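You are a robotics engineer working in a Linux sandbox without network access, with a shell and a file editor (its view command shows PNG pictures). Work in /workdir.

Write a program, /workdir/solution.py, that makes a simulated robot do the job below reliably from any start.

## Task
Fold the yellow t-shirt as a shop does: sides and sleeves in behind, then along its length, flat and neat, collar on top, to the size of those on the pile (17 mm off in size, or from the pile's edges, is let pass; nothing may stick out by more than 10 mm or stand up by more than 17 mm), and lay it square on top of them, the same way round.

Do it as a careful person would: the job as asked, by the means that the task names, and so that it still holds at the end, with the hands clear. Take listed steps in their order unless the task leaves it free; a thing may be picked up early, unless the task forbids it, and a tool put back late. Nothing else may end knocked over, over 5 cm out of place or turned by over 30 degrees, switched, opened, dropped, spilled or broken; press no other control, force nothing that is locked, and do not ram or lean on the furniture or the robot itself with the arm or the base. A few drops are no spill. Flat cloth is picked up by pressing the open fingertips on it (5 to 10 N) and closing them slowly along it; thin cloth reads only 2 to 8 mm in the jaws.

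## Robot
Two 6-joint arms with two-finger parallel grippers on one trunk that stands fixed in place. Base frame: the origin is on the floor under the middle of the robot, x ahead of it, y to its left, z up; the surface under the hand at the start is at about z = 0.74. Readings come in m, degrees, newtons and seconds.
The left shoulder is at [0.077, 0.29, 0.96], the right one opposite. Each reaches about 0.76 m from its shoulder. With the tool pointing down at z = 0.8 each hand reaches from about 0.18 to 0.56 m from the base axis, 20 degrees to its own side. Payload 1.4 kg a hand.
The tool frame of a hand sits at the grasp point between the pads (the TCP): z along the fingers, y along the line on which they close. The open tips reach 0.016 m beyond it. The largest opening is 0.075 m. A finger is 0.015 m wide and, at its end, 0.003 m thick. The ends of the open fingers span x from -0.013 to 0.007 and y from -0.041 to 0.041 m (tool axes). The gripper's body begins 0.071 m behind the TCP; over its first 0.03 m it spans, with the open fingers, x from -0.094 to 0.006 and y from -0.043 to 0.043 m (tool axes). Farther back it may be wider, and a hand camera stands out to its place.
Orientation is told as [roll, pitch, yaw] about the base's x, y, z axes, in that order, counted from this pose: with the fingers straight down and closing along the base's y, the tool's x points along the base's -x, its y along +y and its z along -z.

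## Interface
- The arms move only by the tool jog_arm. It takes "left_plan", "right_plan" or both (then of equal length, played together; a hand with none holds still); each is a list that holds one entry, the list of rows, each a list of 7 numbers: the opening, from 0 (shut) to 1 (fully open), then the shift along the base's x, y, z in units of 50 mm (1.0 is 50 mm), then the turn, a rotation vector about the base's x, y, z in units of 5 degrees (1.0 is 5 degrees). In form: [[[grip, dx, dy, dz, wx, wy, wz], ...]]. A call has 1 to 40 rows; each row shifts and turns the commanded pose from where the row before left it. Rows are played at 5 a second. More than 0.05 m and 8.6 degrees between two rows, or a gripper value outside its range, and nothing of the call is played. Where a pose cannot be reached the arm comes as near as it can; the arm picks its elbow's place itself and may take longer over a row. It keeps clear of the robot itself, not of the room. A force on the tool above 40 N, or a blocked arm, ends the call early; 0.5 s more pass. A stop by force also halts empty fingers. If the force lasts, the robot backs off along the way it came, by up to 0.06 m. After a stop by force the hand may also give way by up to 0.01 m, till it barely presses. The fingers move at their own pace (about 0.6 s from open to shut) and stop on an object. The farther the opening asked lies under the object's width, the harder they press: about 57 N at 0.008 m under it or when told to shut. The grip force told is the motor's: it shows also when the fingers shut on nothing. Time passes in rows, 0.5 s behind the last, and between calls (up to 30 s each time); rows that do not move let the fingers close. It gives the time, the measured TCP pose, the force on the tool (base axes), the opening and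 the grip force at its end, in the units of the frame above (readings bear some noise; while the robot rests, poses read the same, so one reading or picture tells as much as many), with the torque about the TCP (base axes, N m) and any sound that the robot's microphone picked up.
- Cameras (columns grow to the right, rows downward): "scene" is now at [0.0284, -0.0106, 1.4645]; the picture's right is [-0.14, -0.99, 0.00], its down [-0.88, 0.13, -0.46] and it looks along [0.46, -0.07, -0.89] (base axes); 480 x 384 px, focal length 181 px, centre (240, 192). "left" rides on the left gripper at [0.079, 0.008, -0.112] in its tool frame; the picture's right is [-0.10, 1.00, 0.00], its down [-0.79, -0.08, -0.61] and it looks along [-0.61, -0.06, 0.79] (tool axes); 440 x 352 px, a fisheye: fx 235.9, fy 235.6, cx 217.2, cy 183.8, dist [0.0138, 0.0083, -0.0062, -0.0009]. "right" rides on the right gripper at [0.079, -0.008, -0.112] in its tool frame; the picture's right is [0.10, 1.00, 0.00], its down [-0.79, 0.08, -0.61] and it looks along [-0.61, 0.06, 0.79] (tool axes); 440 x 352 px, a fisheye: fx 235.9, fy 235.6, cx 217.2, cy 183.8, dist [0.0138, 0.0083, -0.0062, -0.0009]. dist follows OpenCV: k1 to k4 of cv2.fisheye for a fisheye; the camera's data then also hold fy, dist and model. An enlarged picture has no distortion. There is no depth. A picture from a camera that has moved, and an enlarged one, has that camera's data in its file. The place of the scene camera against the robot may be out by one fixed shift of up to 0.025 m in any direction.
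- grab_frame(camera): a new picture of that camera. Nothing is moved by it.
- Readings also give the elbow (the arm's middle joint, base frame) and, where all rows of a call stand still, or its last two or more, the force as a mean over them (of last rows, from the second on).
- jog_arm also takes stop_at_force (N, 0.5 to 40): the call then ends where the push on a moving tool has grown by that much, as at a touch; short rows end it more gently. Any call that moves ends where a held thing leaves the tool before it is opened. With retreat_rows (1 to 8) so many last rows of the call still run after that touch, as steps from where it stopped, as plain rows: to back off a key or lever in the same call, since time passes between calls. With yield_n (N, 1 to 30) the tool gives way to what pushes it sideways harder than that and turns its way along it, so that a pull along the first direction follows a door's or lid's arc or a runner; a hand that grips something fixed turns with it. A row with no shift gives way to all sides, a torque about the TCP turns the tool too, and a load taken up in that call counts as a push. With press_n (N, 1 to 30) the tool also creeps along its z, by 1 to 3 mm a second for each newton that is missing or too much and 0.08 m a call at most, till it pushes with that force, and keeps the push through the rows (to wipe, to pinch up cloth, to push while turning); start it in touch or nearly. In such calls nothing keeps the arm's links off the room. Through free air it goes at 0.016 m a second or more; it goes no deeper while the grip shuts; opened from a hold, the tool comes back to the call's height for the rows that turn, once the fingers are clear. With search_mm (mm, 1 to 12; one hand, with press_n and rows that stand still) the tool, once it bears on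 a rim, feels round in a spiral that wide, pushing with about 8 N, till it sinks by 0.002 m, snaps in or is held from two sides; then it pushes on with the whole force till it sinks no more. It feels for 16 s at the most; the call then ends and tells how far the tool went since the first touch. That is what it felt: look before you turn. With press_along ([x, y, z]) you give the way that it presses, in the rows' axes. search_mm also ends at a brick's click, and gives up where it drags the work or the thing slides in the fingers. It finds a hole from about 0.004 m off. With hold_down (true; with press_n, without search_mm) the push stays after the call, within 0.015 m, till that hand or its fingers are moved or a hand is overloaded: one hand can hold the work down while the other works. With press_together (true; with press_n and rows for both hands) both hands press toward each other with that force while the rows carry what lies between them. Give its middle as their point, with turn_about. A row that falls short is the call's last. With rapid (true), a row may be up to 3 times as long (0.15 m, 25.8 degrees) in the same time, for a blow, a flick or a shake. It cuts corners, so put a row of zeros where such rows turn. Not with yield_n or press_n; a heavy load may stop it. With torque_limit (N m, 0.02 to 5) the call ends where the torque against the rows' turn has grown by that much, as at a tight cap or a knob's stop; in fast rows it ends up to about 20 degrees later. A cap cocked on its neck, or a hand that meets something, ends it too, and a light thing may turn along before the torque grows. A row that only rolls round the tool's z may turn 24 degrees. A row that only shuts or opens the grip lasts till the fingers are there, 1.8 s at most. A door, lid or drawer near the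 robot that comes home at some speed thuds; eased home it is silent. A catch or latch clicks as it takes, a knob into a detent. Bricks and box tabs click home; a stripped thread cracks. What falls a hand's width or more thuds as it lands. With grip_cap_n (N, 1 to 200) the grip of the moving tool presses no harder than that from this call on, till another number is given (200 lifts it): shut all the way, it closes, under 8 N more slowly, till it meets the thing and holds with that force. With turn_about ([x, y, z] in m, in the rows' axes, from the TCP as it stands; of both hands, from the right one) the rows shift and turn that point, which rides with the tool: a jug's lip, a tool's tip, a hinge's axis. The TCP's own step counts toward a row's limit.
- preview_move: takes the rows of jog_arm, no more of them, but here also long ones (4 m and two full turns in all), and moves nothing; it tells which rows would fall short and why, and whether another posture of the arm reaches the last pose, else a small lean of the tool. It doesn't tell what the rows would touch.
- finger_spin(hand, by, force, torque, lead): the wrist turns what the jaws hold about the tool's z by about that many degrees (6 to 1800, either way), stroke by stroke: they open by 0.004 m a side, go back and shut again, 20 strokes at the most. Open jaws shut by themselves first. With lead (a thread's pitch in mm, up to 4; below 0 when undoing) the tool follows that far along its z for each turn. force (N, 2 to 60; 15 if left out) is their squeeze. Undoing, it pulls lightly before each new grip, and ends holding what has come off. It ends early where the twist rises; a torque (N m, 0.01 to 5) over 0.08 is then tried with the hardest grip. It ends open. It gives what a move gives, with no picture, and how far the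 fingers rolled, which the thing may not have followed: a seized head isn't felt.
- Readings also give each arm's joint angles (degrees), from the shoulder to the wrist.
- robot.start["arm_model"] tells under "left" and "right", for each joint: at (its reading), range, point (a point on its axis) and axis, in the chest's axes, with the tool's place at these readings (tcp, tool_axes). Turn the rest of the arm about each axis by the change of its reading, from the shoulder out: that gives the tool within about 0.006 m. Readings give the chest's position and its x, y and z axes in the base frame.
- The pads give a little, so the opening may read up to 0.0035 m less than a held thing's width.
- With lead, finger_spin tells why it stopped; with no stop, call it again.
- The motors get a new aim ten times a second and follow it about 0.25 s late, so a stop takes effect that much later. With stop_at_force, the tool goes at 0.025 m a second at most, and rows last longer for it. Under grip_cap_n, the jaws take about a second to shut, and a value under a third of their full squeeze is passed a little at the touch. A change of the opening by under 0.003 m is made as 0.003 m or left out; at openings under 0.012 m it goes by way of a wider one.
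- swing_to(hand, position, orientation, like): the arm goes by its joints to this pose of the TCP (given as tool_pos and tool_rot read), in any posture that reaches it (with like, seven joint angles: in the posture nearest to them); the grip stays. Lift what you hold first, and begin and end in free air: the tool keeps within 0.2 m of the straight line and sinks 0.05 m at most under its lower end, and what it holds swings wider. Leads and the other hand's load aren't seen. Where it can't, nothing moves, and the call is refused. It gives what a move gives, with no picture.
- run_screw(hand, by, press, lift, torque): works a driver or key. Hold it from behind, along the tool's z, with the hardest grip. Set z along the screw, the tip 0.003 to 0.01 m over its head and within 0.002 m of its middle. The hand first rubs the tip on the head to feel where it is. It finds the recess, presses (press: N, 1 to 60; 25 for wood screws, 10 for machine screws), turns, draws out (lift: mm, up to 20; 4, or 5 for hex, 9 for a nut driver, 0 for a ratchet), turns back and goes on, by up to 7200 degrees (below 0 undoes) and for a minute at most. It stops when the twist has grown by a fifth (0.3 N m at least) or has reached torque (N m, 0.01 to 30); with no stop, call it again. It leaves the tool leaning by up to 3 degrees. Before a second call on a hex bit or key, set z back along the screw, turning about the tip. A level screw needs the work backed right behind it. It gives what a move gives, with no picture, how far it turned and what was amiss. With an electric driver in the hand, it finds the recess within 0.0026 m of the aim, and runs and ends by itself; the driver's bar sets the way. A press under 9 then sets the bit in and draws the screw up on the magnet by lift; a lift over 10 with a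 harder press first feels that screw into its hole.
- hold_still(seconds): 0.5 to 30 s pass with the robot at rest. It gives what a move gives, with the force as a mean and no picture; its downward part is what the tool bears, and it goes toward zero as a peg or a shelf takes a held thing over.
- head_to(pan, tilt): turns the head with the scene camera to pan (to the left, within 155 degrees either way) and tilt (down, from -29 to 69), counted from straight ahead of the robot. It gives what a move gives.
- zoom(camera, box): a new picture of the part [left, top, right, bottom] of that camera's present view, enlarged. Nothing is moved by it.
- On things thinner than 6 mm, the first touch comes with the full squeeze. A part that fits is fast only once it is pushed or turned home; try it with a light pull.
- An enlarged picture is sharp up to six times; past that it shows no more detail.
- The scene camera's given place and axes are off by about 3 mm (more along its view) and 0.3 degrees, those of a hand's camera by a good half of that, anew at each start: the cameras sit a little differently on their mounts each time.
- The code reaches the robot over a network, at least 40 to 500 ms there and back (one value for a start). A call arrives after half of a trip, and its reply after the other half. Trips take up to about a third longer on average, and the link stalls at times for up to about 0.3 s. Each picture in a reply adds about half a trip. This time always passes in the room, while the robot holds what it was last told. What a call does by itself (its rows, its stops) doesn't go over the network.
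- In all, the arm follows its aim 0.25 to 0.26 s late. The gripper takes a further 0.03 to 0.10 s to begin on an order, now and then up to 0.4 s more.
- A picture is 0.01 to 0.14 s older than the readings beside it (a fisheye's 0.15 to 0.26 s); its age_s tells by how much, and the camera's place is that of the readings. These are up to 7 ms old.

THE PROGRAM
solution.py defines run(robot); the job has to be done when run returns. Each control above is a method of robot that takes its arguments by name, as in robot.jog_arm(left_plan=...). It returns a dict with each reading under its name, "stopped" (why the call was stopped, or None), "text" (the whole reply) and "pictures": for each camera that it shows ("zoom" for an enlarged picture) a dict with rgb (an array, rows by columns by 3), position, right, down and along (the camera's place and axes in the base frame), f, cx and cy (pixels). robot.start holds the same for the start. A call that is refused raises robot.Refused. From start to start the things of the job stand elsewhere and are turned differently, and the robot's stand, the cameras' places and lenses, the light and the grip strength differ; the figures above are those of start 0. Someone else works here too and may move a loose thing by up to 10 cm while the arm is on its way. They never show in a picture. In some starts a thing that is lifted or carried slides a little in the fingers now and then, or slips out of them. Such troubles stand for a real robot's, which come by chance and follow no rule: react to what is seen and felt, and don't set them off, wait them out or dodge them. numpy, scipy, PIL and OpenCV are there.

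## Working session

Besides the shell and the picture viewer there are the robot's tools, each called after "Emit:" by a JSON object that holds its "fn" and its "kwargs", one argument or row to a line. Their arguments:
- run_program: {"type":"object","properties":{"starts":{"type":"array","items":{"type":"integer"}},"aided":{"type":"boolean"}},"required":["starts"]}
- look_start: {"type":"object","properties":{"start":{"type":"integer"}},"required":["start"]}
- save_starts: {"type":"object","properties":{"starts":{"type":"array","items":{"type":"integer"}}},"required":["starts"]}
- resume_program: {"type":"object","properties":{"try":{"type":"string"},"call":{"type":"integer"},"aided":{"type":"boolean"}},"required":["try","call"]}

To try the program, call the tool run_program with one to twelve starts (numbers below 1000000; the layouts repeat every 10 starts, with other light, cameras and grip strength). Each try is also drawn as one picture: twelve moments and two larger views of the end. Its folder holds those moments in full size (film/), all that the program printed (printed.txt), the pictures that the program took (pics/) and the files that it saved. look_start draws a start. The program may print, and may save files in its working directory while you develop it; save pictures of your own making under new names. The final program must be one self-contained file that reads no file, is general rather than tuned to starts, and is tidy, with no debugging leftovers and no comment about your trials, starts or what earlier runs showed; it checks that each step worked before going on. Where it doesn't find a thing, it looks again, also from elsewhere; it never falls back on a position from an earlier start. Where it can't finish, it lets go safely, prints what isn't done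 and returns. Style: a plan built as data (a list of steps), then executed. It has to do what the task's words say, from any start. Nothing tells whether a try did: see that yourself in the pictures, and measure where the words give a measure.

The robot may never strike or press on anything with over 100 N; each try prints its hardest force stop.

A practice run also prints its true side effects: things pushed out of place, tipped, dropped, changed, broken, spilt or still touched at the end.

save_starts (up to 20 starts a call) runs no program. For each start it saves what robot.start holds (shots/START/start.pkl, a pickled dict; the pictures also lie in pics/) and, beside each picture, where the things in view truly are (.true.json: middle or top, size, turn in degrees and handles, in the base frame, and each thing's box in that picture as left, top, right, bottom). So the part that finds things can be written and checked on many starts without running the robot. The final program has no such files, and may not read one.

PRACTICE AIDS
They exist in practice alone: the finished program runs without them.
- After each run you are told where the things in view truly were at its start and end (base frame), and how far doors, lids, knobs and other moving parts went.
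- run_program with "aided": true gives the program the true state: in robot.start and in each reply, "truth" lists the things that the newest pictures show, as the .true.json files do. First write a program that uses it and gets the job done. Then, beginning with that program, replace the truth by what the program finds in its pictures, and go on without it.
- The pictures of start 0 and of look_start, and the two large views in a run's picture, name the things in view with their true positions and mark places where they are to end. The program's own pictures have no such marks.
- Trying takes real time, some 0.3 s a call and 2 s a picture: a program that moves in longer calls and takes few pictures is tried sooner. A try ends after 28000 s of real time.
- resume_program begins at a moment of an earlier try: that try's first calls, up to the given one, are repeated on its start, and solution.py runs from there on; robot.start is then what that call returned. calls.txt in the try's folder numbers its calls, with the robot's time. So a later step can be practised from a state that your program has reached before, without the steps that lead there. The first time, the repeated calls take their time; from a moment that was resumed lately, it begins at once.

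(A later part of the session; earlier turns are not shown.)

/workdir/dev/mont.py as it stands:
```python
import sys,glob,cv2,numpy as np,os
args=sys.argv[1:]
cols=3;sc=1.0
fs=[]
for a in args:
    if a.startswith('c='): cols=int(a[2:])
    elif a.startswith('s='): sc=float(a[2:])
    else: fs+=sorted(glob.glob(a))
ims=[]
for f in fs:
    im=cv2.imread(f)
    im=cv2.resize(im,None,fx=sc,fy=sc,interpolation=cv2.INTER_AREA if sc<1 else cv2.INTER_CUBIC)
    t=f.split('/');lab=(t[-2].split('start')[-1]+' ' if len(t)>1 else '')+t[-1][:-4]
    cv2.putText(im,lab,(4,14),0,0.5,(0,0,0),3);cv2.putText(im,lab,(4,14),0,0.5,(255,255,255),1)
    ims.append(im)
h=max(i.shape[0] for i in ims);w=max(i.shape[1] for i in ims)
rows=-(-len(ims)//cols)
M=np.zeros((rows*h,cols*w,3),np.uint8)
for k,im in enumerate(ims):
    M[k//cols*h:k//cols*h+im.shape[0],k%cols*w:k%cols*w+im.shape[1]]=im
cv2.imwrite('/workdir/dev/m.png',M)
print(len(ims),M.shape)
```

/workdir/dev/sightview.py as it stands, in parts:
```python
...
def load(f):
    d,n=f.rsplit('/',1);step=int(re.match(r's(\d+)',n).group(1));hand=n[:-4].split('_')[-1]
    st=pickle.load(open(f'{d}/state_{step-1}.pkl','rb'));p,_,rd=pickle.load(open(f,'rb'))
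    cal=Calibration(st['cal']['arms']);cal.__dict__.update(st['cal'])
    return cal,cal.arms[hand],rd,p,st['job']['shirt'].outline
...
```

View /workdir/dev/m1.png

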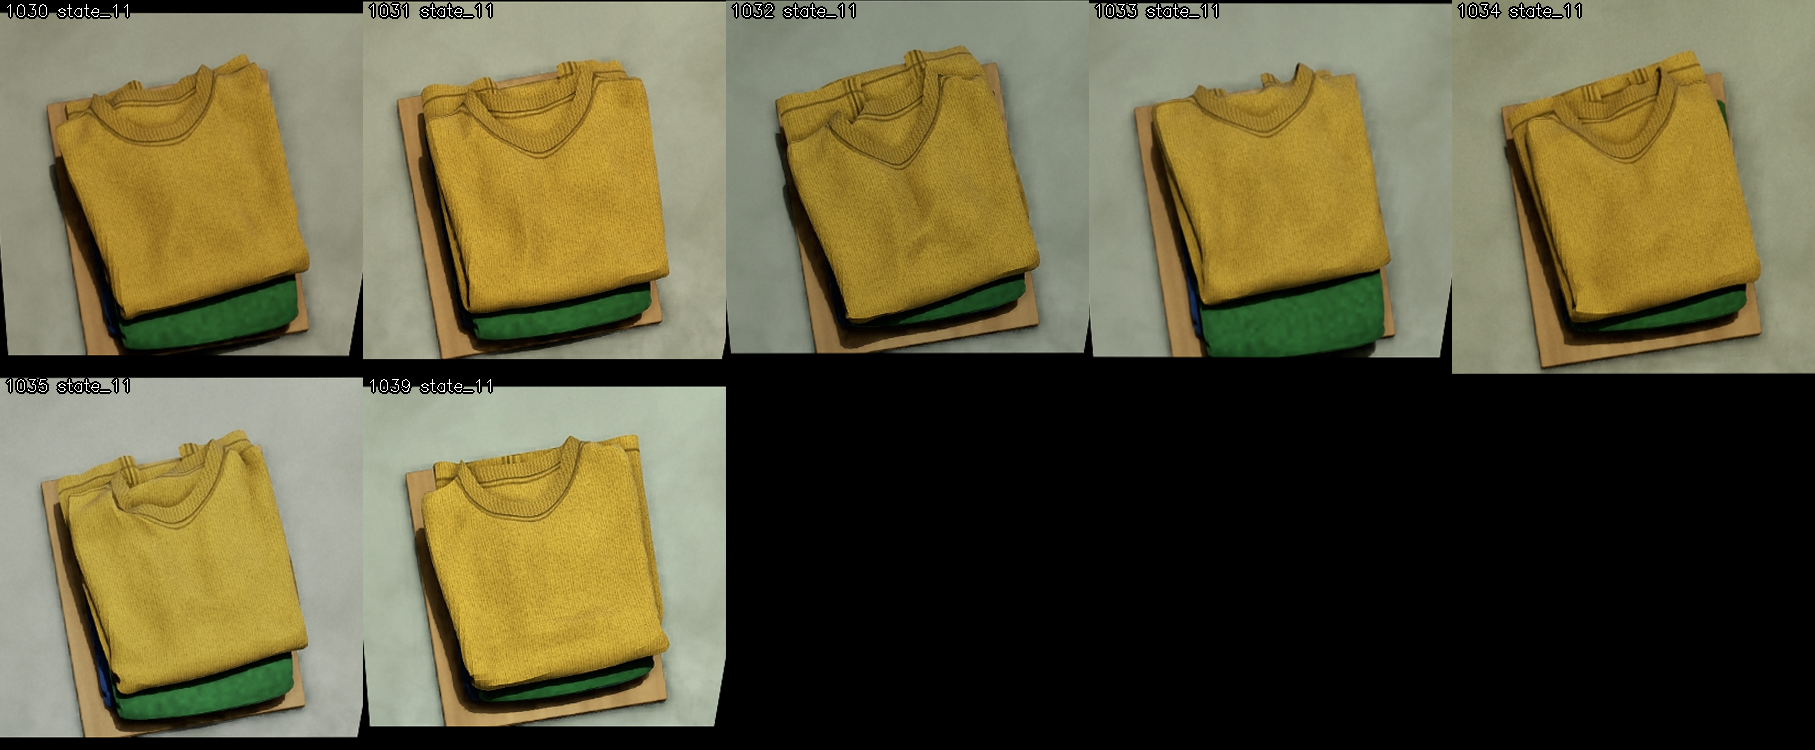

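View /workdir/dev/m.png

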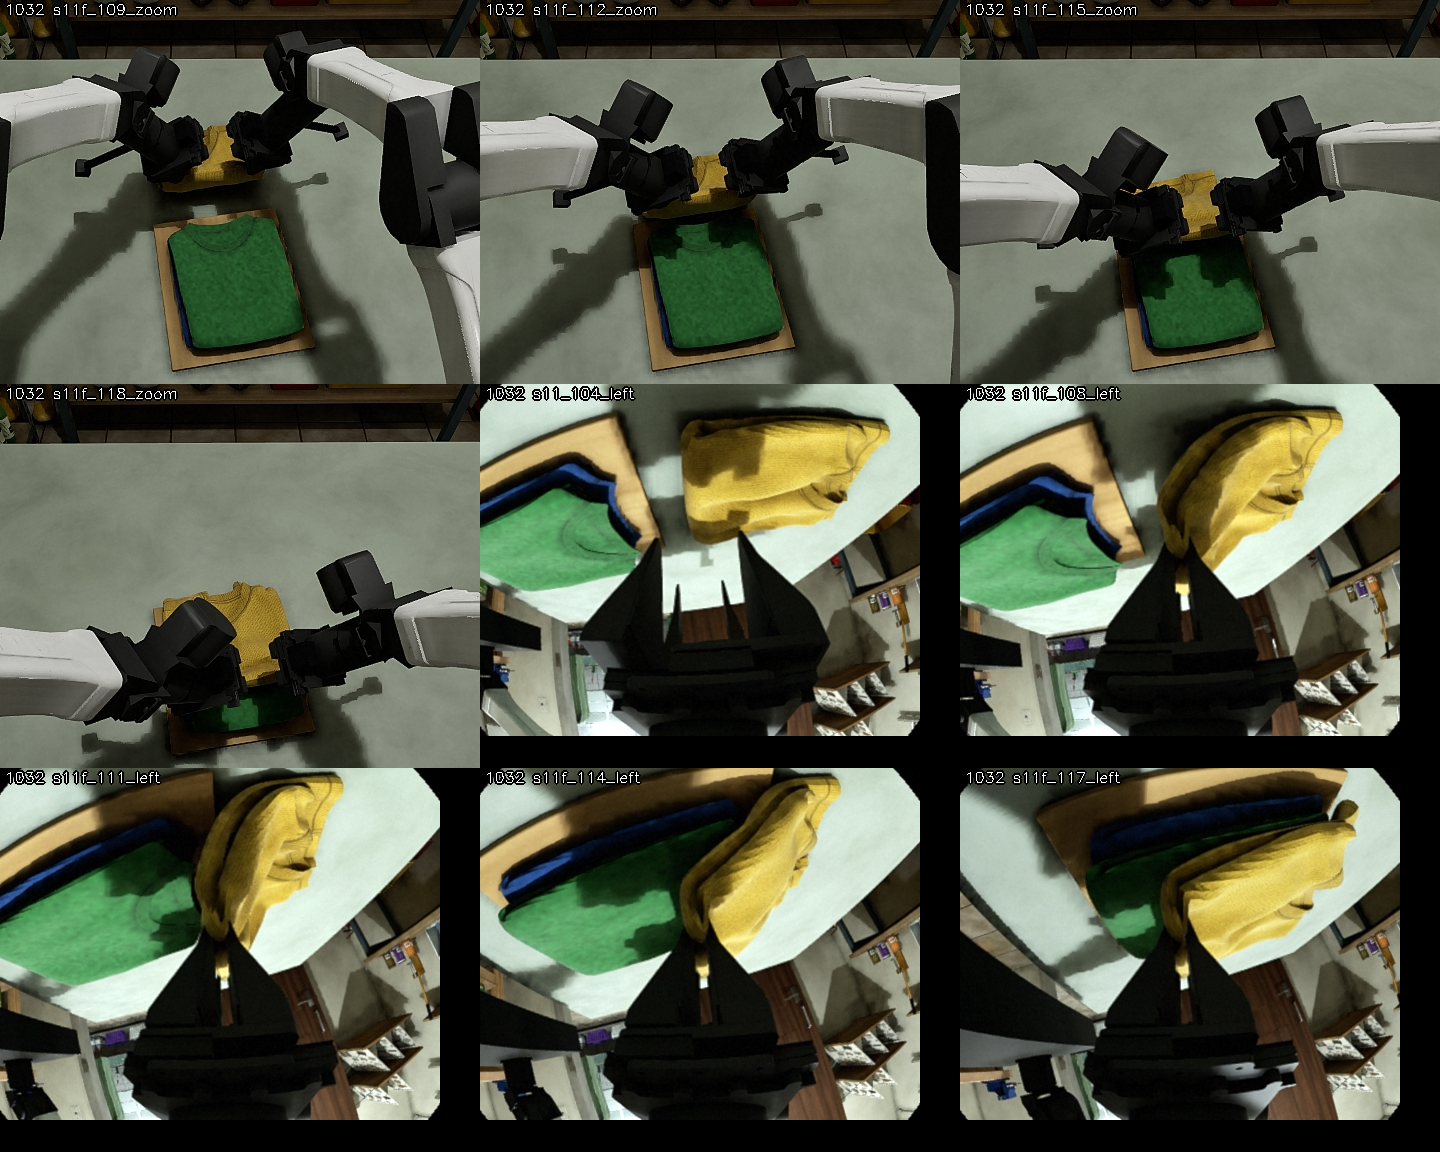

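```bash
cd /workdir; sed -n '/^## 9/,$p' runs/032_start1038/log.txt | grep -v "^==" | sed -E 's/ (left|right|end)=\[[^]]*\]//g' | cut -c1-190 | head -32; echo; sed -n '/^## 7/,/^== state 7/p' runs/032_start1037/log.txt | cut -c1-200| head -24; echo;  sed -n '/^## 11/,/^== state 11/p' runs/032_start1033/log.txt | cut -c1-200; python - <<'E'
import pickle,sys,glob;sys.path.insert(0,'dev')
import numpy as np
for d in sorted(glob.glob('runs/032_*')):
    s=pickle.load(open(d+'/state_8.pkl','rb'));print(d[-4:],(s['cal']['state'][:2]*1000).round(),round(s['body']['camera_rise']*1000),np.degrees(s['cal']['state'][2:]).round(1))
E
```

```text
## 9 push the pile half way to the shirt
   71 pile c=[ 307.6 -424. ] h=0.6 ax=1.2 W=178 L=223 res=1.5 out=4.7 in=-8.3
   72 hover      t=167 w=901 r p=[ 433 -570  842] o=[-89 -10   0] err=[ 0.3 -3.   1.9] F=[-6.4  6.   0. ] op=60.2 gf=0
   73 sight r True [ 1.  19.1] innov [ 6.9 10.5  6.   1.9 -0.   0.1] sd [1.8 1.  1.8 0.7 0.7 0.5]
   74 push_pile  t=175 w=915 r p=[ 454 -366  842] o=[-72 -10   0] err=[-0.5  1.3  0.7] F=[ 0.   0.9 -3.5] op=60.2 gf=0
   77 pile c=[ 288.3 -280.4] h=18.2 ax=18.8 W=178 L=224 res=1.3 out=3.1 in=-7.9
## 10 push the pile in front of the shirt
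   79 pile c=[ 288.  -279.6] h=18.0 ax=18.8 W=178 L=224 res=1.3 out=3.0 in=-8.3
   80 hover      t=185 w=929 r p=[ 425 -391  842] o=[-71 -10   0] err=[ 1.7 -0.8 -3.9] F=[ 0.1 -1.4  2.5] op=60.0 gf=0
   81 sight r True [1. 6.] innov [ 2.1  3.3  4.2  1.2 -0.2  0.2] sd [1.6 1.  1.8 0.7 0.7 0.5]
   82 push_pile  t=192 w=943 r p=[ 383 -192  842] o=[-80 -10   0] err=[-3.7 -2.3 -0.2] F=[-0.3  0.6 -3.8] op=60.0 gf=0
   85 pile c=[240.9 -98. ] h=11.2 ax=10.8 W=177 L=222 res=1.3 out=6.0 in=-6.8
   87 pile c=[ 242.5 -100.3] h=11.0 ax=10.8 W=177 L=224 res=1.3 out=4.2 in=-7.0
   88 hover      t=203 w=959 r p=[ 336 -228  842] o=[-79 -10   0] err=[-2.4 -1.3 -3.8] F=[ 0.4 -0.9  2.9] op=59.8 gf=0
   89 sight r True [1.  1.6] innov [-1.3  0.   2.4  0.6 -0.1  0.2] sd [1.6 0.9 1.9 0.7 0.7 0.5]
   90 push_pile  t=208 w=966 r p=[ 338 -200  842] o=[-80 -10   0] err=[-0.8 -4.4 -1.3] F=[ 0.4  0.7 -3.3] op=59.8 gf=0
   93 pile c=[ 242.8 -100.6] h=11.0 ax=10.8 W=177 L=224 res=1.3 out=3.9 in=-7.0
   95 pile c=[ 242.3 -100. ] h=11.2 ax=10.9 W=177 L=224 res=1.3 out=4.5 in=-7.0
   96 hover      t=218 w=980 r p=[ 336 -229  842] o=[-79 -10   0] err=[-1.5 -1.3 -2.7] F=[-0.3 -1.1  2.4] op=60.0 gf=0
   97 sight r True [1.  1.3] innov [-1.3 -0.   2.1  0.5 -0.1  0.2] sd [1.6 0.9 1.9 0.7 0.7 0.5]
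   98 push_pile  t=221 w=985 r p=[ 338 -200  842] o=[-80 -10   0] err=[ -2.2 -13.2 -96.2] F=[0.4 0.1 0. ] op=60.0 gf=0 STOP=stopped in row 9 (right hand): the force on the tool passed its li
      ['stopped in row 9 (right hand): the force on the tool passed its limit at 40 N (the readings are from after the stop); the commanded pose is now the measured one']
PRINT While trying to push the pile in front of the shirt: a move ended early (stopped in row 9 (right hand): the force on the tool passed its limit at 40 N (the readings are from after the 
   99 clear_hand t=223 w=987 l p=[207 518 920] o=[ 1 -2 -2] err=[-1.1 -0.3 -1.4] F=[-3.4 -2.7 -1.3] op=18.0 gf=0
   99 clear_hand t=223 w=987 r p=[ 336 -213  746] o=[-78  -8   0] err=[0.8 0.1 0.6] F=[-3.   0.   0.7] op=60.0 gf=0
  102 shirt c=[553.1  10.1] h=-0.4 ax=6.3 W=179 L=228 res=2.2 out=9.4 in=-14.2
  104 pile c=[241.1 -98.4] h=11.3 ax=10.8 W=177 L=223 res=1.3 out=5.8 in=-7.0
  106 pile c=[242.5 -99.8] h=11.0 ax=10.8 W=177 L=224 res=1.3 out=4.2 in=-6.9
  107 hover      t=235 w=1005 r p=[ 336 -228  842] o=[-79 -10   0] err=[-1.4  0.5 -2.7] F=[ 0.3 -2.   2. ] op=60.0 gf=0
  108 sight r True [1. 1.] innov [-1.2 -0.2  1.8  0.4 -0.   0.2] sd [1.6 0.9 1.8 0.7 0.7 0.5]
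  109 push_pile  t=240 w=1012 r p=[ 338 -200  842] o=[-80 -10   0] err=[-1.9  0.5  2.8] F=[ 0.7  0.1 -3.4] op=60.0 gf=0
  112 pile c=[241.2 -98.8] h=11.3 ax=10.9 W=177 L=223 res=1.3 out=5.8 in=-7.0

## 7 fold the shoulders over to the hem
   55 hover      t=126 w=587 l p=[234  65 845] o=[-127   34    7] err=[ 0.2  0.  -1.3] F=[ 1.1 -0.8  2.3] op=52.0 gf=0
   55 hover      t=126 w=587 r p=[240 -87 845] o=[133  34  -7] err=[-4.  -3.1 -7.5] F=[ 0.  -0.9  2.2] op=52.5 gf=0
   56 sight l True [1.  2.9] innov [-2.2 -0.5  2.7 -0.7 -0.5 -0.6] sd [1.9 1.3 2.  0.5 0.5 0.6]
   57 sight r True [1.  3.4] innov [-3.3 -0.9  1.5 -0.1  1.   0.3] sd [1.8 1.2 2.1 0.5 0.6 0.6]
   58 pinch      t=129 w=600 l p=[253  51 744] o=[-127   34    7] err=[-22.9  18.7   8.8] F=[ 0.2 -0.5 -2.3] op=52.0 gf=0 STOP=stopped in row 6 (right hand): the force on the tool passed its limit at 
   58 pinch      t=129 w=600 r p=[258 -71 744] o=[133  34  -7] err=[-21.5 -17.6   4.9] F=[ 0.  -0.3 -0.7] op=52.5 gf=0 STOP=stopped in row 6 (right hand): the force on the tool passed its limit at 40 
      ['stopped in row 6 (right hand): the force on the tool passed its limit at 40 N (the readings are from after the stop); the commanded pose is now the measured one']
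PRINT While trying to fold the shoulders over to the hem: a move ended early (stopped in row 6 (right hand): the force on the tool passed its limit at 40 N (the readings are from after the stop); the 
   59 clear_hand t=130 w=611 l p=[230  70 753] o=[-128   33    3] err=[ 3.5 -0.8  2.1] F=[-2.4  2.2  1.5] op=52.0 gf=0
   59 clear_hand t=130 w=611 r p=[236 -89 749] o=[131  35  -6] err=[-0.5 -1.  -0.9] F=[-3.9 -0.7  2.2] op=52.5 gf=0
   62 shirt c=[432.7  -2.1] h=182.4 ax=182.7 left=[88.8 92. ] right=[91.5 89.7] W=181 L=449 res=1.3 out=3.7 in=-7.7
   64 pile c=[ 362.4 -387.1] h=-29.6 ax=-28.7 left=[67.1 87.5] right=[86.3 93.4] end=[228.6 225.4] W=175 L=225 res=1.1 out=2.5 in=-8.7
   65 hover      t=143 w=637 l p=[234  66 845] o=[-127   34    7] err=[ 2.3 -2.7 -0.8] F=[0.  0.3 2.4] op=52.0 gf=0
   65 hover      t=143 w=637 r p=[240 -88 845] o=[133  34  -7] err=[-1.4 -0.6 -1.4] F=[-0.2  0.   2.4] op=52.0 gf=0
   66 sight l True [1.  1.9] innov [-2.   0.1  2.2 -0.5 -0.3 -0.5] sd [1.9 1.3 2.  0.5 0.5 0.6]
   67 sight r True [1. 3.] innov [-2.9 -0.3  1.5 -0.1  1.   0.2] sd [1.9 1.2 2.1 0.5 0.6 0.6]
   68 pinch      t=148 w=673 l p=[253  51 744] o=[-127   34    7] err=[-1.3 -3.2  6.2] F=[-4.5  3.  12.5] op=3.9 gf=14
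   68 pinch      t=148 w=673 r p=[258 -72 744] o=[133  34  -7] err=[-5.  -1.6  3.2] F=[-2.9 -2.7 11. ] op=3.2 gf=53
   70 fold_lengt t=153 w=736 l p=[595  70 762] o=[-46  34  -8] err=[ 5.8 -3.6  9.5] F=[2.2 0.  2.5] op=3.7 gf=13
   70 fold_lengt t=153 w=736 r p=[609 -51 762] o=[54 34  8] err=[0.1 1.6 0.8] F=[-12.8  -3.4   2.5] op=3.2 gf=52
   74 let_go     t=157 w=780 l p=[620  94 822] o=[-46  34  -8] err=[-1.  -3.5 -2.8] F=[ 0.  -1.6 -2.3] op=17.8 gf=0
   74 let_go     t=157 w=780 r p=[637 -72 822] o=[54 34  8] err=[ 3.1 -0.2  4.9] F=[17.1  4.8 -0.4] op=18.1 gf=0
   77 shirt c=[425.4   4.9] h=4.2 ax=4.0 left=[84.7 79.8] right=[104.9 102.1] end=[231.5 235.8] W=183 L=218 res=1.6 out=7.4 in=-12.1

## 11 pull the shirt onto the pile
  100 pile c=[290.7 -69.4] h=9.2 ax=9.0 left=[72.1 87.5] right=[77.7 96.2] end=[233.2 227. ] W=177 L=222 res=1.4 out=5.8 in=-8.2
  102 shirt c=[563.1 -13.3] h=12.5 ax=14.1 left=[65.7 84.8] right=[102.3  96.7] end=[229.4 227.5] W=179 L=224 res=1.5 out=11.0 in=-10.4
  103 hover      t=180 w=767 l p=[561  36 841] o=[-76  32   6] err=[ 0.3  1.  -3.5] F=[ 1.4 -0.1  2.2] op=50.0 gf=0
  103 hover      t=180 w=767 r p=[586 -83 841] o=[104  32  -6] err=[ 1.  -3.6 -9.4] F=[-9.3 -1.2  0. ] op=50.0 gf=0
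  104 sight l True [0.7 3.6] innov [-3.5  2.7 -1.3  0.4 -0.3 -0.4] sd [1.2 1.7 2.  0.7 0.6 0.6]
  105 sight r True [0.9 5.3] innov [-4.9  2.   3.5 -0.   0.2  0.1] sd [1.2 1.4 1.7 0.6 0.4 0.5]
  106 pinch      t=184 w=808 l p=[583  42 744] o=[-76  32   6] err=[-1.7 -4.4  7.6] F=[-3.8  0.2  9.6] op=7.0 gf=15
  106 pinch      t=184 w=808 r p=[608 -77 744] o=[104  32  -6] err=[ 8.1  2.  12.7] F=[ 5.9  0.6 11.9] op=7.4 gf=10
  107 lay_on_pil t=189 w=931 l p=[340  -4 827] o=[-81  32  15] err=[ 2.7 -2.5  1.1] F=[ 4.8 -4.3 -1.5] op=6.7 gf=12
  107 lay_on_pil t=189 w=931 r p=[ 360 -128  827] o=[ 99  32 -15] err=[ 1.2  0.4 -6.3] F=[ 6.8  2.5 -2.3] op=4.1 gf=58
  108 miss collar,sides,hands 107.5 [-90.5   8.7] [-54.   -3.8]
  109 lay_on_pil t=191 w=960 l p=[317  -8 817] o=[-75  32  15] err=[ 4.5 -3.   1.8] F=[ 3.9 -4.  -1.2] op=6.7 gf=12
  109 lay_on_pil t=191 w=960 r p=[ 349 -129  817] o=[105  32 -15] err=[ 6.3  1.  -5.2] F=[-0.1  0.3  3.4] op=4.1 gf=58
  113 let_go     t=199 w=1069 l p=[282 -14 877] o=[-75  32  15] err=[ 1.5  0.5 -0.4] F=[ 0.4  0.  -1.1] op=18.5 gf=0
  113 let_go     t=199 w=1069 r p=[ 314 -135  877] o=[105  32 -15] err=[-1.7 -2.6 -7.1] F=[ 0.9 -0.5 -2.6] op=18.1 gf=0
  116 shirt c=[288.7 -57.3] h=8.8 ax=13.2 left=[37.4 90.3] right=[112.8  98.5] end=[250.2 261.1] W=182 L=196 res=1.4 out=7.0 in=-11.6
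== state 11 saved at call 116
1030 [  8. -11.] 0 [ 0.3 -0.7 -0.1  0.4  0.1  2.2  0.3 -0.4 -0.1 -0.3 -1.5  0.4]
1031 [  1. -17.] 6 [-0.3 -0.8  0.1  1.3  1.4 -0.3 -0.4  0.   0.1  2.5 -2.  -1.3]
1032 [-8.  5.] 8 [ 0.  -0.8 -0.1 -1.7  0.2  0.2 -0.3  0.1 -0.4 -1.3 -0.5  0.3]
1033 [16.  3.] 9 [-0.5 -0.2 -0.2  1.5  1.3 -3.5  0.2 -0.4 -0.2  1.4 -0.5 -2.4]
1034 [ 14. -16.] 3 [ 0.2 -0.5  0.1  1.1  1.9  2.5  0.  -0.3  0.2  0.4 -0.8  0.3]
1035 [4. 1.] 9 [ 0.4 -1.  -0.2 -0.4 -0.5  2.2 -0.  -0.1 -0.2 -0.2 -2.  -1.4]
1036 [ 10. -14.] 7 [ 0.2 -0.2 -0.2 -1.5  0.2 -4.   0.4 -0.3 -0.2 -1.8 -1.9  0.1]
1037 [-22.  -6.] 3 [ 0.5 -1.  -0.6 -1.4 -1.   1.2 -0.3 -0.3 -0.5 -0.9 -0.9  1.3]
1038 [4. 4.] 15 [ 0.2 -0.8 -0.7 -1.   0.5 -1.4 -0.3 -0.  -0.5 -0.5 -1.2 -1.7]
1039 [-7. -1.] 7 [ 0.3 -0.6  0.1  1.5 -0.4 -2.9 -0.7 -0.5  0.7  1.7 -0.6 -3.9]
```

```bash
cd /workdir; for s in 1030 1031 1032 1033 1034 1035 1036 1037 1038 1039; do echo "=== $s"; sed -n '/^## 9/,/^## 11/p' runs/032_start$s/log.txt | grep sight | head -3| cut -c1-100; done; python dev/mont.py runs/032_start1038/s10_085_zoom.png runs/032_start1038/s10_089_right.png runs/032_start1038/s9_073_right.png runs/032_start1036/s9_083_zoom.png runs/032_start1036/s6_*left.png runs/032_start1034/s6_*left.png; grep -A14 "^## 6" runs/032_start1036/log.txt | cut -c1-170
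```

```text
=== 1030
   71 sight r True [1.  1.5] innov [2.  3.3 1.2 0.3 0.1 0.2] sd [1.4 1.1 1.6 0.8 0.6 0.5]
   79 sight r True [1.  2.5] innov [ 2.1 -0.5  3.1  0.7 -0.2  0.4] sd [1.6 1.1 1.8 0.7 0.7 0.5]
=== 1031
   78 sight r True [ 1.  12.6] innov [ 8.1  5.   4.9  1.4 -0.5  0.2] sd [1.7 1.  1.8 0.7 0.7 0.5]
   86 sight r True [1.  7.6] innov [ 4.7  1.   4.6  1.2 -0.5  0.2] sd [1.6 1.  1.8 0.7 0.7 0.5]
=== 1032
   86 sight r True [1. 6.] innov [5.5 2.6 3.7 0.4 0.1 0.7] sd [1.3 1.1 1.4 0.7 0.6 0.5]
   94 sight r True [1.  4.8] innov [ 1.4  1.3  4.7  1.  -0.   0.4] sd [1.5 1.  1.7 0.7 0.7 0.5]
=== 1033
   78 sight r True [1. 3.] innov [-0.8 -2.1  2.1  0.2  0.3  0.9] sd [1.5 0.9 2.1 0.7 0.7 0.5]
   86 sight r True [1.  2.5] innov [ 0.6 -2.4  1.5  0.   0.2  0.8] sd [1.3 1.1 2.1 0.8 0.6 0.5]
   94 sight r True [1.  2.6] innov [ 1.3 -3.4  1.9  0.2 -0.1  0.5] sd [1.5 0.9 1.7 0.7 0.7 0.5]
=== 1034
   79 sight r True [ 1.  15.6] innov [ 4.4 11.7  3.   1.3  0.9 -0. ] sd [1.3 1.  1.9 0.8 0.7 0.5]
   87 sight r True [1.  3.2] innov [2.2 3.2 2.6 0.7 0.1 0.4] sd [1.4 1.1 2.  0.8 0.7 0.5]
   95 sight r True [1.  3.4] innov [ 2.7  1.1  3.2  0.9 -0.3  0.3] sd [1.6 1.  1.7 0.7 0.7 0.5]
=== 1035
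   85 sight r True [1.  9.3] innov [4.3 5.7 5.2 1.3 0.1 0.3] sd [1.7 1.  1.8 0.7 0.7 0.5]
   93 sight r True [1. 4.] innov [ 2.8  1.3  3.4  0.9 -0.3  0.3] sd [1.6 1.  1.8 0.7 0.7 0.5]
=== 1036
   79 sight r True [1.  9.7] innov [ 0.2  9.  -4.4  0.3  0.6  0.4] sd [1.2 1.3 1.9 0.8 0.7 0.5]
   87 sight r True [1.  2.7] innov [-1.2  2.   3.1  0.5  0.4  0.5] sd [1.5 1.2 1.9 0.8 0.7 0.5]
   95 sight r True [1.  2.1] innov [-1.   1.5  2.6  0.5  0.4  0.4] sd [1.4 1.1 1.8 0.7 0.7 0.5]
=== 1037
   88 sight r True [1.  4.9] innov [ 5.6  4.6 -1.4  0.4 -0.1  0.2] sd [1.4 1.  2.3 0.7 0.7 0.5]
   96 sight r True [1.  2.3] innov [ 2.5 -0.2  3.   0.2  0.2  0.3] sd [1.4 1.1 1.9 0.7 0.6 0.5]
  104 sight r True [1.  2.3] innov [ 2.2 -0.4  3.2  0.3  0.1  0.3] sd [1.3 1.1 1.8 0.7 0.6 0.5]
=== 1038
   73 sight r True [ 1.  19.1] innov [ 6.9 10.5  6.   1.9 -0.   0.1] sd [1.8 1.  1.8 0.7 0.7 0.5]
   81 sight r True [1. 6.] innov [ 2.1  3.3  4.2  1.2 -0.2  0.2] sd [1.6 1.  1.8 0.7 0.7 0.5]
   89 sight r True [1.  1.6] innov [-1.3  0.   2.4  0.6 -0.1  0.2] sd [1.6 0.9 1.9 0.7 0.7 0.5]
=== 1039
   71 sight r True [1. 3.] innov [ 5.   0.   2.9  0.2 -0.3  0.3] sd [1.5 1.2 1.5 0.7 0.6 0.5]
   79 sight r True [1.  5.4] innov [ 3.8 -4.1  2.9  0.4 -0.4  0.4] sd [1.6 1.  1.8 0.7 0.7 0.5]
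8 (1152, 1440, 3)
## 6 turn the collar towards the robot
   41 hover      t=85 w=395 l p=[369 227 795] o=[-115   20    0] err=[-1.4 -0.  -2.2] F=[-0.2  0.6  2.9] op=0.0 gf=42
   41 hover      t=85 w=395 r p=[ 381 -127  795] o=[0 0 0] err=[-1.9 -1.6 -4.2] F=[ 0.7 -0.4  1.6] op=0.0 gf=41
   42 sight l False [0.3 4.8]
PRINT While trying to turn the collar towards the robot: the left hand does not find the shirt where it was seen.
   43 clear_hand t=87 w=401 l p=[369 227 795] o=[-115   20    0] err=[-1.6 -0.2 -2.4] F=[0.2 0.6 1.3] op=17.9 gf=0
   43 clear_hand t=87 w=401 r p=[ 381 -127  795] o=[0 0 0] err=[-2.5 -1.8 -6.2] F=[ 1.  -0.6  1.3] op=17.9 gf=0
   46 shirt c=[371.3  43.3] h=91.2 ax=92.0 left=[82.1 91. ] right=[96.1 92.7] W=181 L=445 res=0.6 out=1.8 in=-2.4
   48 pile c=[ 414.9 -394.4] h=-2.3 ax=-2.4 left=[74.  86.6] right=[82.5 95.4] end=[229.6 225.2] W=177 L=225 res=1.5 out=3.3 in=-9.8
   49 hover      t=99 w=418 l p=[369 227 795] o=[-115   20    0] err=[-0.7 -0.7 -0.1] F=[0.2 0.5 2.7] op=0.0 gf=41
   49 hover      t=99 w=418 r p=[ 381 -128  795] o=[0 0 0] err=[-2.3 -1.2 -3.7] F=[1.  0.6 1.7] op=0.0 gf=42
   50 sight l False [0.4 3.6]
   51 sight r True [1.  0.6] innov [-1.5  0.2 -0.3 -0.2  0.1  0.5] sd [1.  1.1 1.9 0.8 0.8 0.4]
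   52 slide      t=106 w=472 l p=[271 -14 803] o=[-80  20   0] err=[ 1.6 -1.6  0.7] F=[-0.7  0.6 -4.4] op=0.0 gf=42
   52 slide      t=106 w=472 r p=[632 -14 803] o=[70  0  0] err=[-0.8 -5.4 -7. ] F=[ 3.9  2.7 -1.7] op=0.0 gf=42
```

View /workdir/dev/m.png

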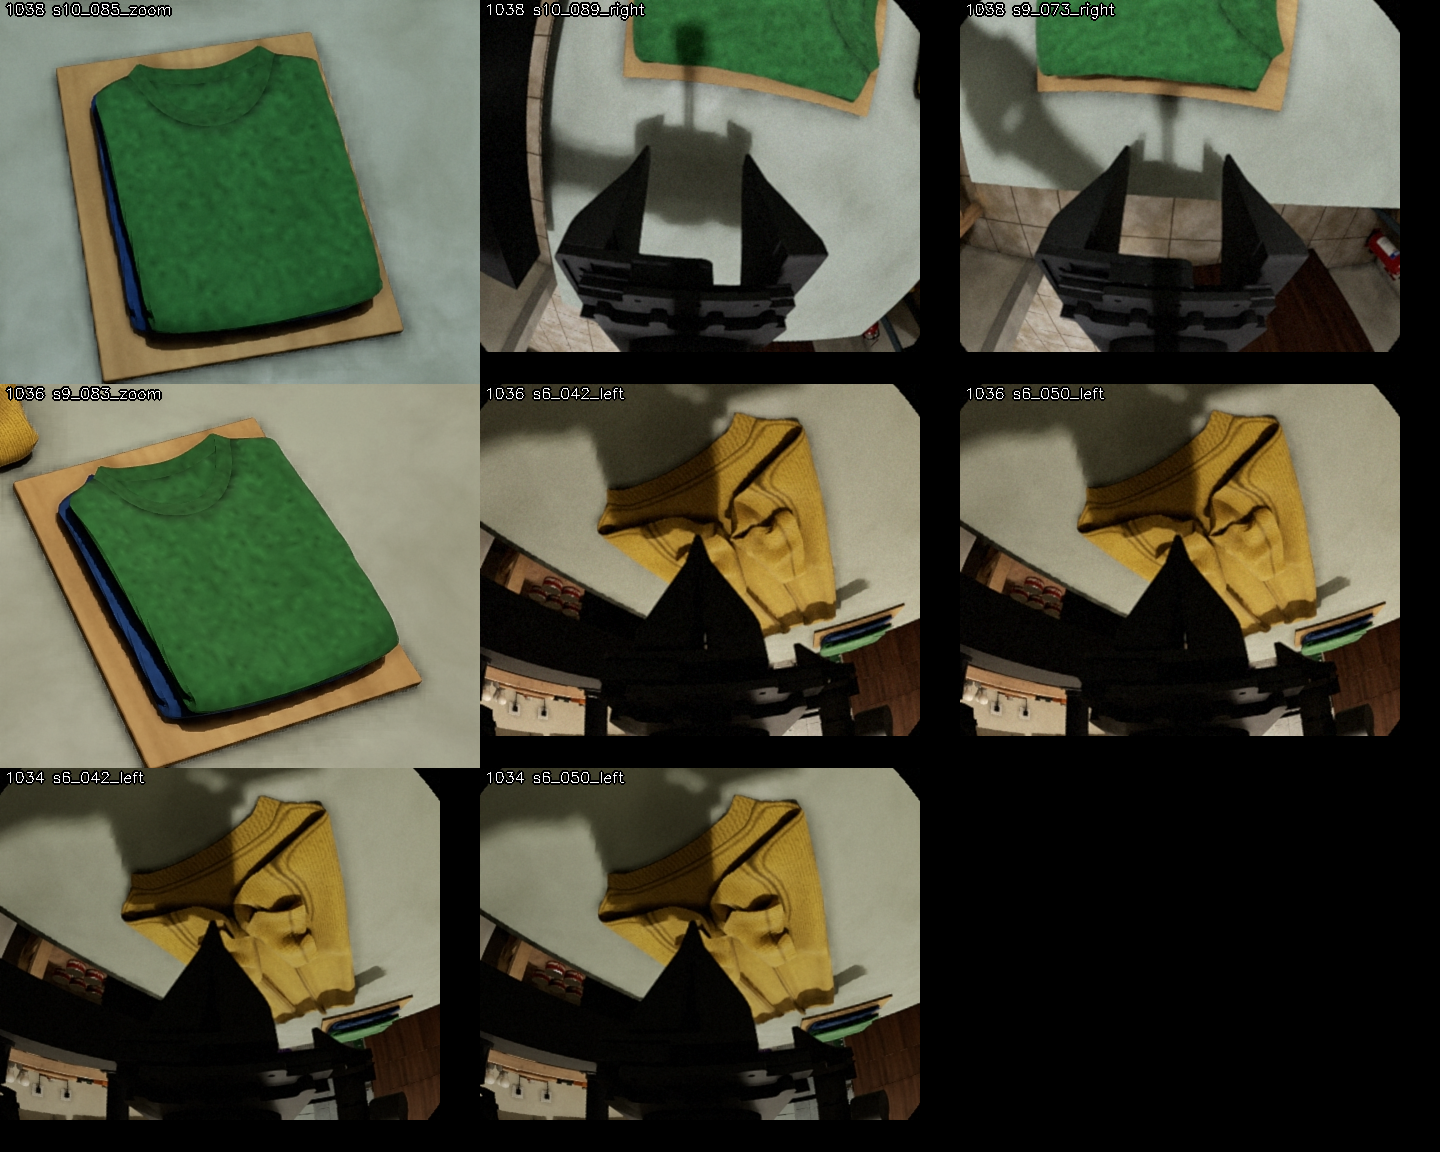

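```bash
cd /workdir; cat dev/mont.py | head -20; python dev/mont.py runs/032_start1032/s7l* runs/032_start1035/s7l* runs/032_start1039/s7l*  runs/032_start1033/s11l* 2>&1 | tail -1; for s in 1030 1031 1032 1033 1034 1035 1036 1038 1039; do sed -n '/^## 7/,/^== state 7/p' runs/032_start$s/log.txt | grep -E "pinch|fold_len" | cut -c6-17,30-140; done
```

```text
import sys,glob,cv2,numpy as np,os
args=sys.argv[1:]
cols=3;sc=1.0
fs=[]
for a in args:
    if a.startswith('c='): cols=int(a[2:])
    elif a.startswith('s='): sc=float(a[2:])
    else: fs+=sorted(glob.glob(a))
ims=[]
for f in fs:
    im=cv2.imread(f)
    im=cv2.resize(im,None,fx=sc,fy=sc,interpolation=cv2.INTER_AREA if sc<1 else cv2.INTER_CUBIC)
    t=f.split('/');lab=(t[-2].split('start')[-1]+' ' if len(t)>1 else '')+t[-1][:-4]
    cv2.putText(im,lab,(4,14),0,0.5,(0,0,0),3);cv2.putText(im,lab,(4,14),0,0.5,(255,255,255),1)
    ims.append(im)
h=max(i.shape[0] for i in ims);w=max(i.shape[1] for i in ims)
rows=-(-len(ims)//cols)
M=np.zeros((rows*h,cols*w,3),np.uint8)
for k,im in enumerate(ims):
    M[k//cols*h:k//cols*h+im.shape[0],k%cols*w:k%cols*w+im.shape[1]]=im

 pinch       p=[279  55 744] o=[-129   34    7] err=[-5.   4.6  4.6] F=[-3.2  4.1 14. ] op=3.5 gf=57
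 pinch       p=[279 -70 744] o=[131  34  -7] err=[-1.4 -1.9  4.5] F=[-3.4 -3.9 12.6] op=3.1 gf=46
 fold_lengt l p=[622  67 762] o=[-49  34  -8] err=[ 0.2 -3.8  3.3] F=[-14.6   4.8   2. ] op=3.1 gf=57
 fold_lengt r p=[623 -64 762] o=[51 34  8] err=[3.3 2.8 3.8] F=[-16.2  -4.4   2.5] op=3.1 gf=45
 pinch      l p=[273  45 744] o=[-128   34    7] err=[-3.4 -1.   5. ] F=[-4.1  3.3 13.4] op=2.9 gf=49
 pinch      r p=[273 -84 744] o=[132  34  -7] err=[-8.5 -5.9  3.4] F=[-3.7 -3.8 13.2] op=3.4 gf=53
 fold_lengt l p=[615  60 762] o=[-47  34  -8] err=[ 2.4 -3.   2.8] F=[ 1.4 -1.4  1.8] op=2.9 gf=49
 fold_lengt r p=[632 -73 762] o=[53 34  8] err=[2.1 3.1 2.7] F=[-18.8  -4.8   3.1] op=3.2 gf=53
 pinch      l p=[269  72 744] o=[-128   34    7] err=[-0.5 -0.5  4.8] F=[-4.4  2.5 13.2] op=3.0 gf=52
 pinch      r p=[274 -63 744] o=[132  34  -7] err=[-1.5  1.1  3.4] F=[-3.3 -4.2 16.7] op=3.6 gf=18
 fold_lengt l p=[605  87 762] o=[-47  34  -8] err=[ 0.4 -2.8  2.9] F=[-15.4   3.7   2.1] op=2.9 gf=51
 fold_lengt r p=[612 -46 762] o=[53 34  8] err=[ 0.7  1.4 -0.3] F=[-14.5  -5.9   2.4] op=3.4 gf=17
 pinch      l p=[293  66 744] o=[-129   34    7] err=[-3.1  2.2  3.9] F=[-3.9  2.  13.7] op=3.7 gf=58
 pinch      r p=[291 -54 744] o=[131  34  -7] err=[-3.8  4.   3.2] F=[-3.4 -4.2 17.6] op=3.0 gf=47
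 fold_lengt l p=[633  76 762] o=[-49  34  -8] err=[ 0.7 -1.1  1.7] F=[-18.1   4.    2.1] op=3.7 gf=58
 fold_lengt r p=[640 -43 762] o=[51 34  8] err=[ 2.3 -2.7 -2. ] F=[-9.4 -2.5  2.8] op=3.0 gf=47
 pinch      l p=[289  47 744] o=[-128   34    7] err=[-6.   1.   4.3] F=[-3.8  3.3 13.3] op=3.1 gf=58
 pinch      r p=[293 -73 744] o=[132  34  -7] err=[-2.5  0.8  3.2] F=[-3.  -4.1 16.6] op=3.2 gf=58
 fold_lengt l p=[639  55 762] o=[-49  34  -8] err=[ 3.5 -2.6  6.3] F=[-2.1  0.5  2.5] op=2.9 gf=58
 fold_lengt r p=[637 -65 762] o=[51 34  8] err=[ 0.4 -1.5 -1.4] F=[5.9 2.  0.4] op=2.9 gf=58
 pinch      l p=[279  65 744] o=[-130   34    7] err=[-2.9  1.2  5.6] F=[-5.9  3.6 13.5] op=3.0 gf=53
 pinch      r p=[277 -59 744] o=[130  34  -7] err=[-5.4 -3.4  4.8] F=[-3.8 -2.7 14.6] op=4.6 gf=12
 fold_lengt l p=[624  66 762] o=[-50  34  -8] err=[ 0.1 -2.2  5.4] F=[-13.    3.3   2.8] op=2.9 gf=53
 fold_lengt r p=[628 -63 762] o=[50 34  8] err=[1.4 2.2 2.3] F=[2.7 1.1 1.1] op=4.0 gf=8
 pinch      l p=[285  44 744] o=[-128   34    7] err=[-3.  -2.2  4.3] F=[-4.3  3.5 12.1] op=3.5 gf=46
 pinch      r p=[286 -75 744] o=[132  34  -7] err=[-4.8 -2.2  3.3] F=[-4.1 -2.7 15.3] op=3.0 gf=55
 fold_lengt l p=[618  55 762] o=[-48  34  -8] err=[ 0.6 -2.2  4.1] F=[ 0.9 -0.8  3.8] op=3.5 gf=46
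 fold_lengt r p=[628 -64 762] o=[52 34  8] err=[0.  0.2 0.8] F=[-14.4  -3.7   3.5] op=3.0 gf=53
 pinch      l p=[283  58 744] o=[-128   34    7] err=[ 1.6 -2.5  6.1] F=[-3.5  2.9 12.5] op=2.9 gf=50
 pinch      r p=[278 -59 744] o=[132  34  -7] err=[-2.6 -3.1  4.5] F=[-3.  -3.3 13.4] op=3.8 gf=19
 fold_lengt l p=[614  58 762] o=[-50  34  -8] err=[ 7.5 -6.7 13.4] F=[ 3.6 -1.4  1.7] op=2.9 gf=50
 fold_lengt r p=[625 -60 762] o=[50 34  8] err=[0.6 1.  5.5] F=[-10.6  -2.1   2.2] op=3.6 gf=17
 pinch      l p=[264  61 744] o=[-129   34    7] err=[-4.   1.4  5.8] F=[-3.7  3.7 14.3] op=3.7 gf=53
 pinch      r p=[264 -60 744] o=[131  34  -7] err=[-7.1 -5.7  3.6] F=[-3.5 -4.1 13.2] op=3.1 gf=53
 fold_lengt l p=[609  77 762] o=[-48  34  -8] err=[ 1.1 -1.7  3.3] F=[-11.8   3.    2.7] op=3.4 gf=53
 fold_lengt r p=[623 -50 762] o=[52 34  8] err=[2.2 1.8 5. ] F=[-18.1  -5.2   2.1] op=3.1 gf=53
```

View /workdir/dev/m.png

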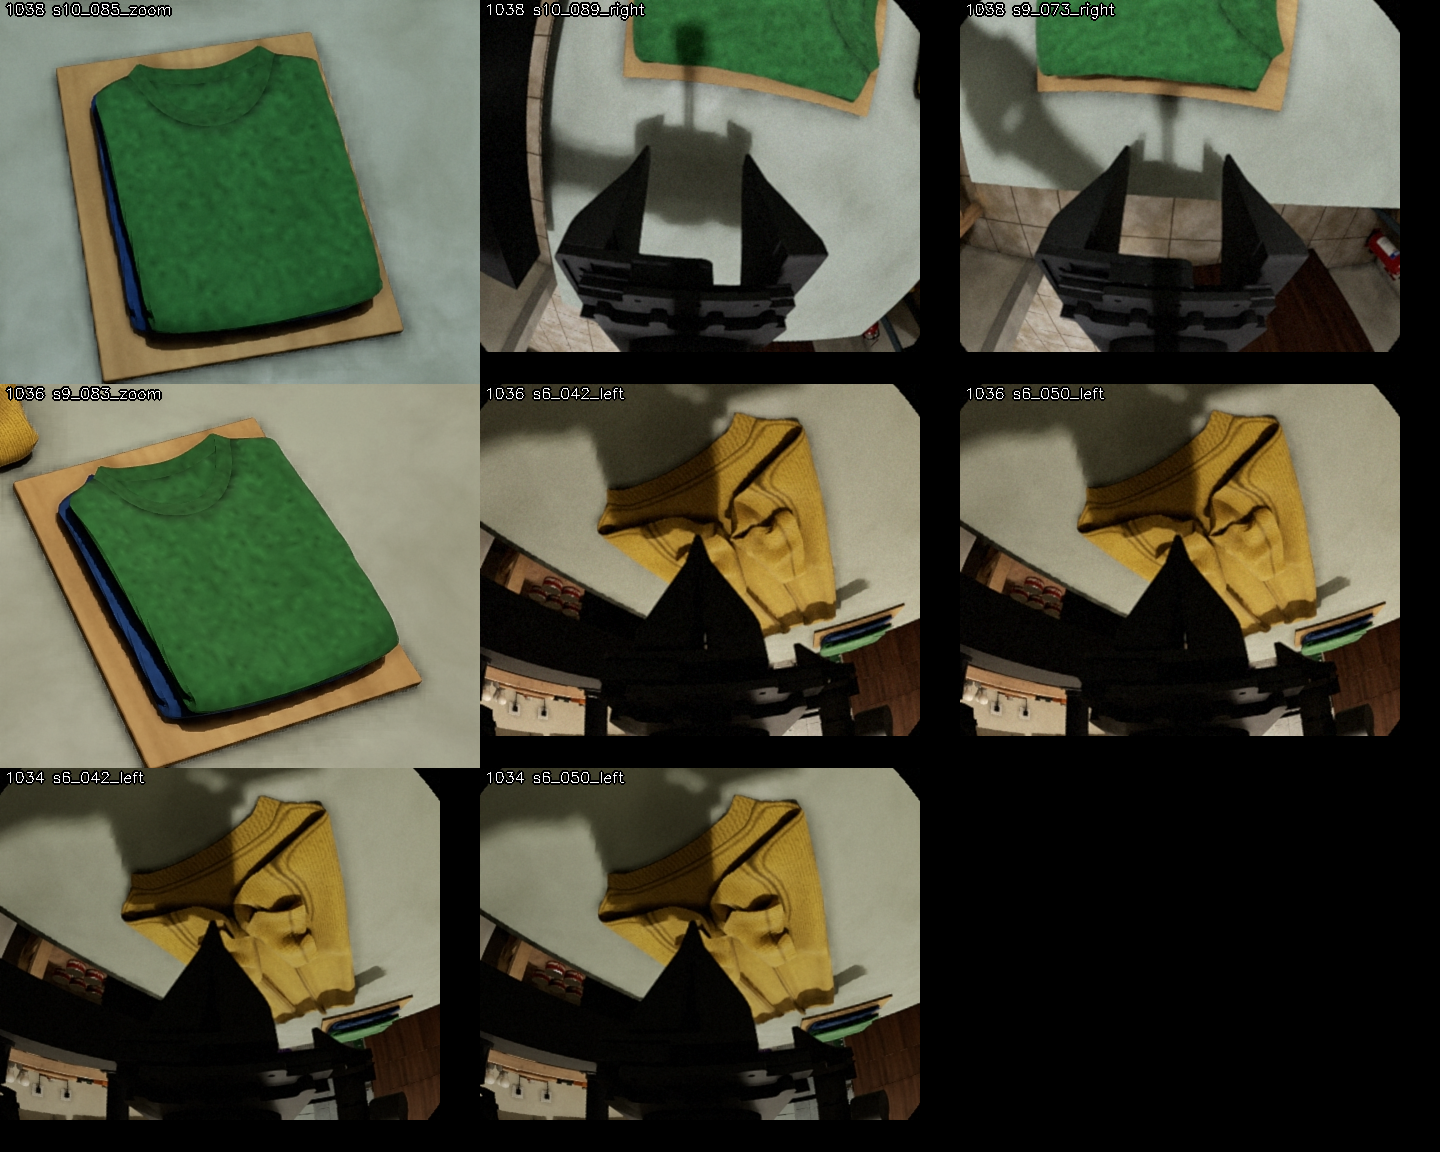

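```bash
cd /workdir; python dev/mont.py 'runs/032_start1032/s7l*.png' 'runs/032_start1035/s7l*.png' 'runs/032_start1039/s7l*.png'  'runs/032_start1033/s11l*.png'
```

```text
12 (1536, 1440, 3)
```

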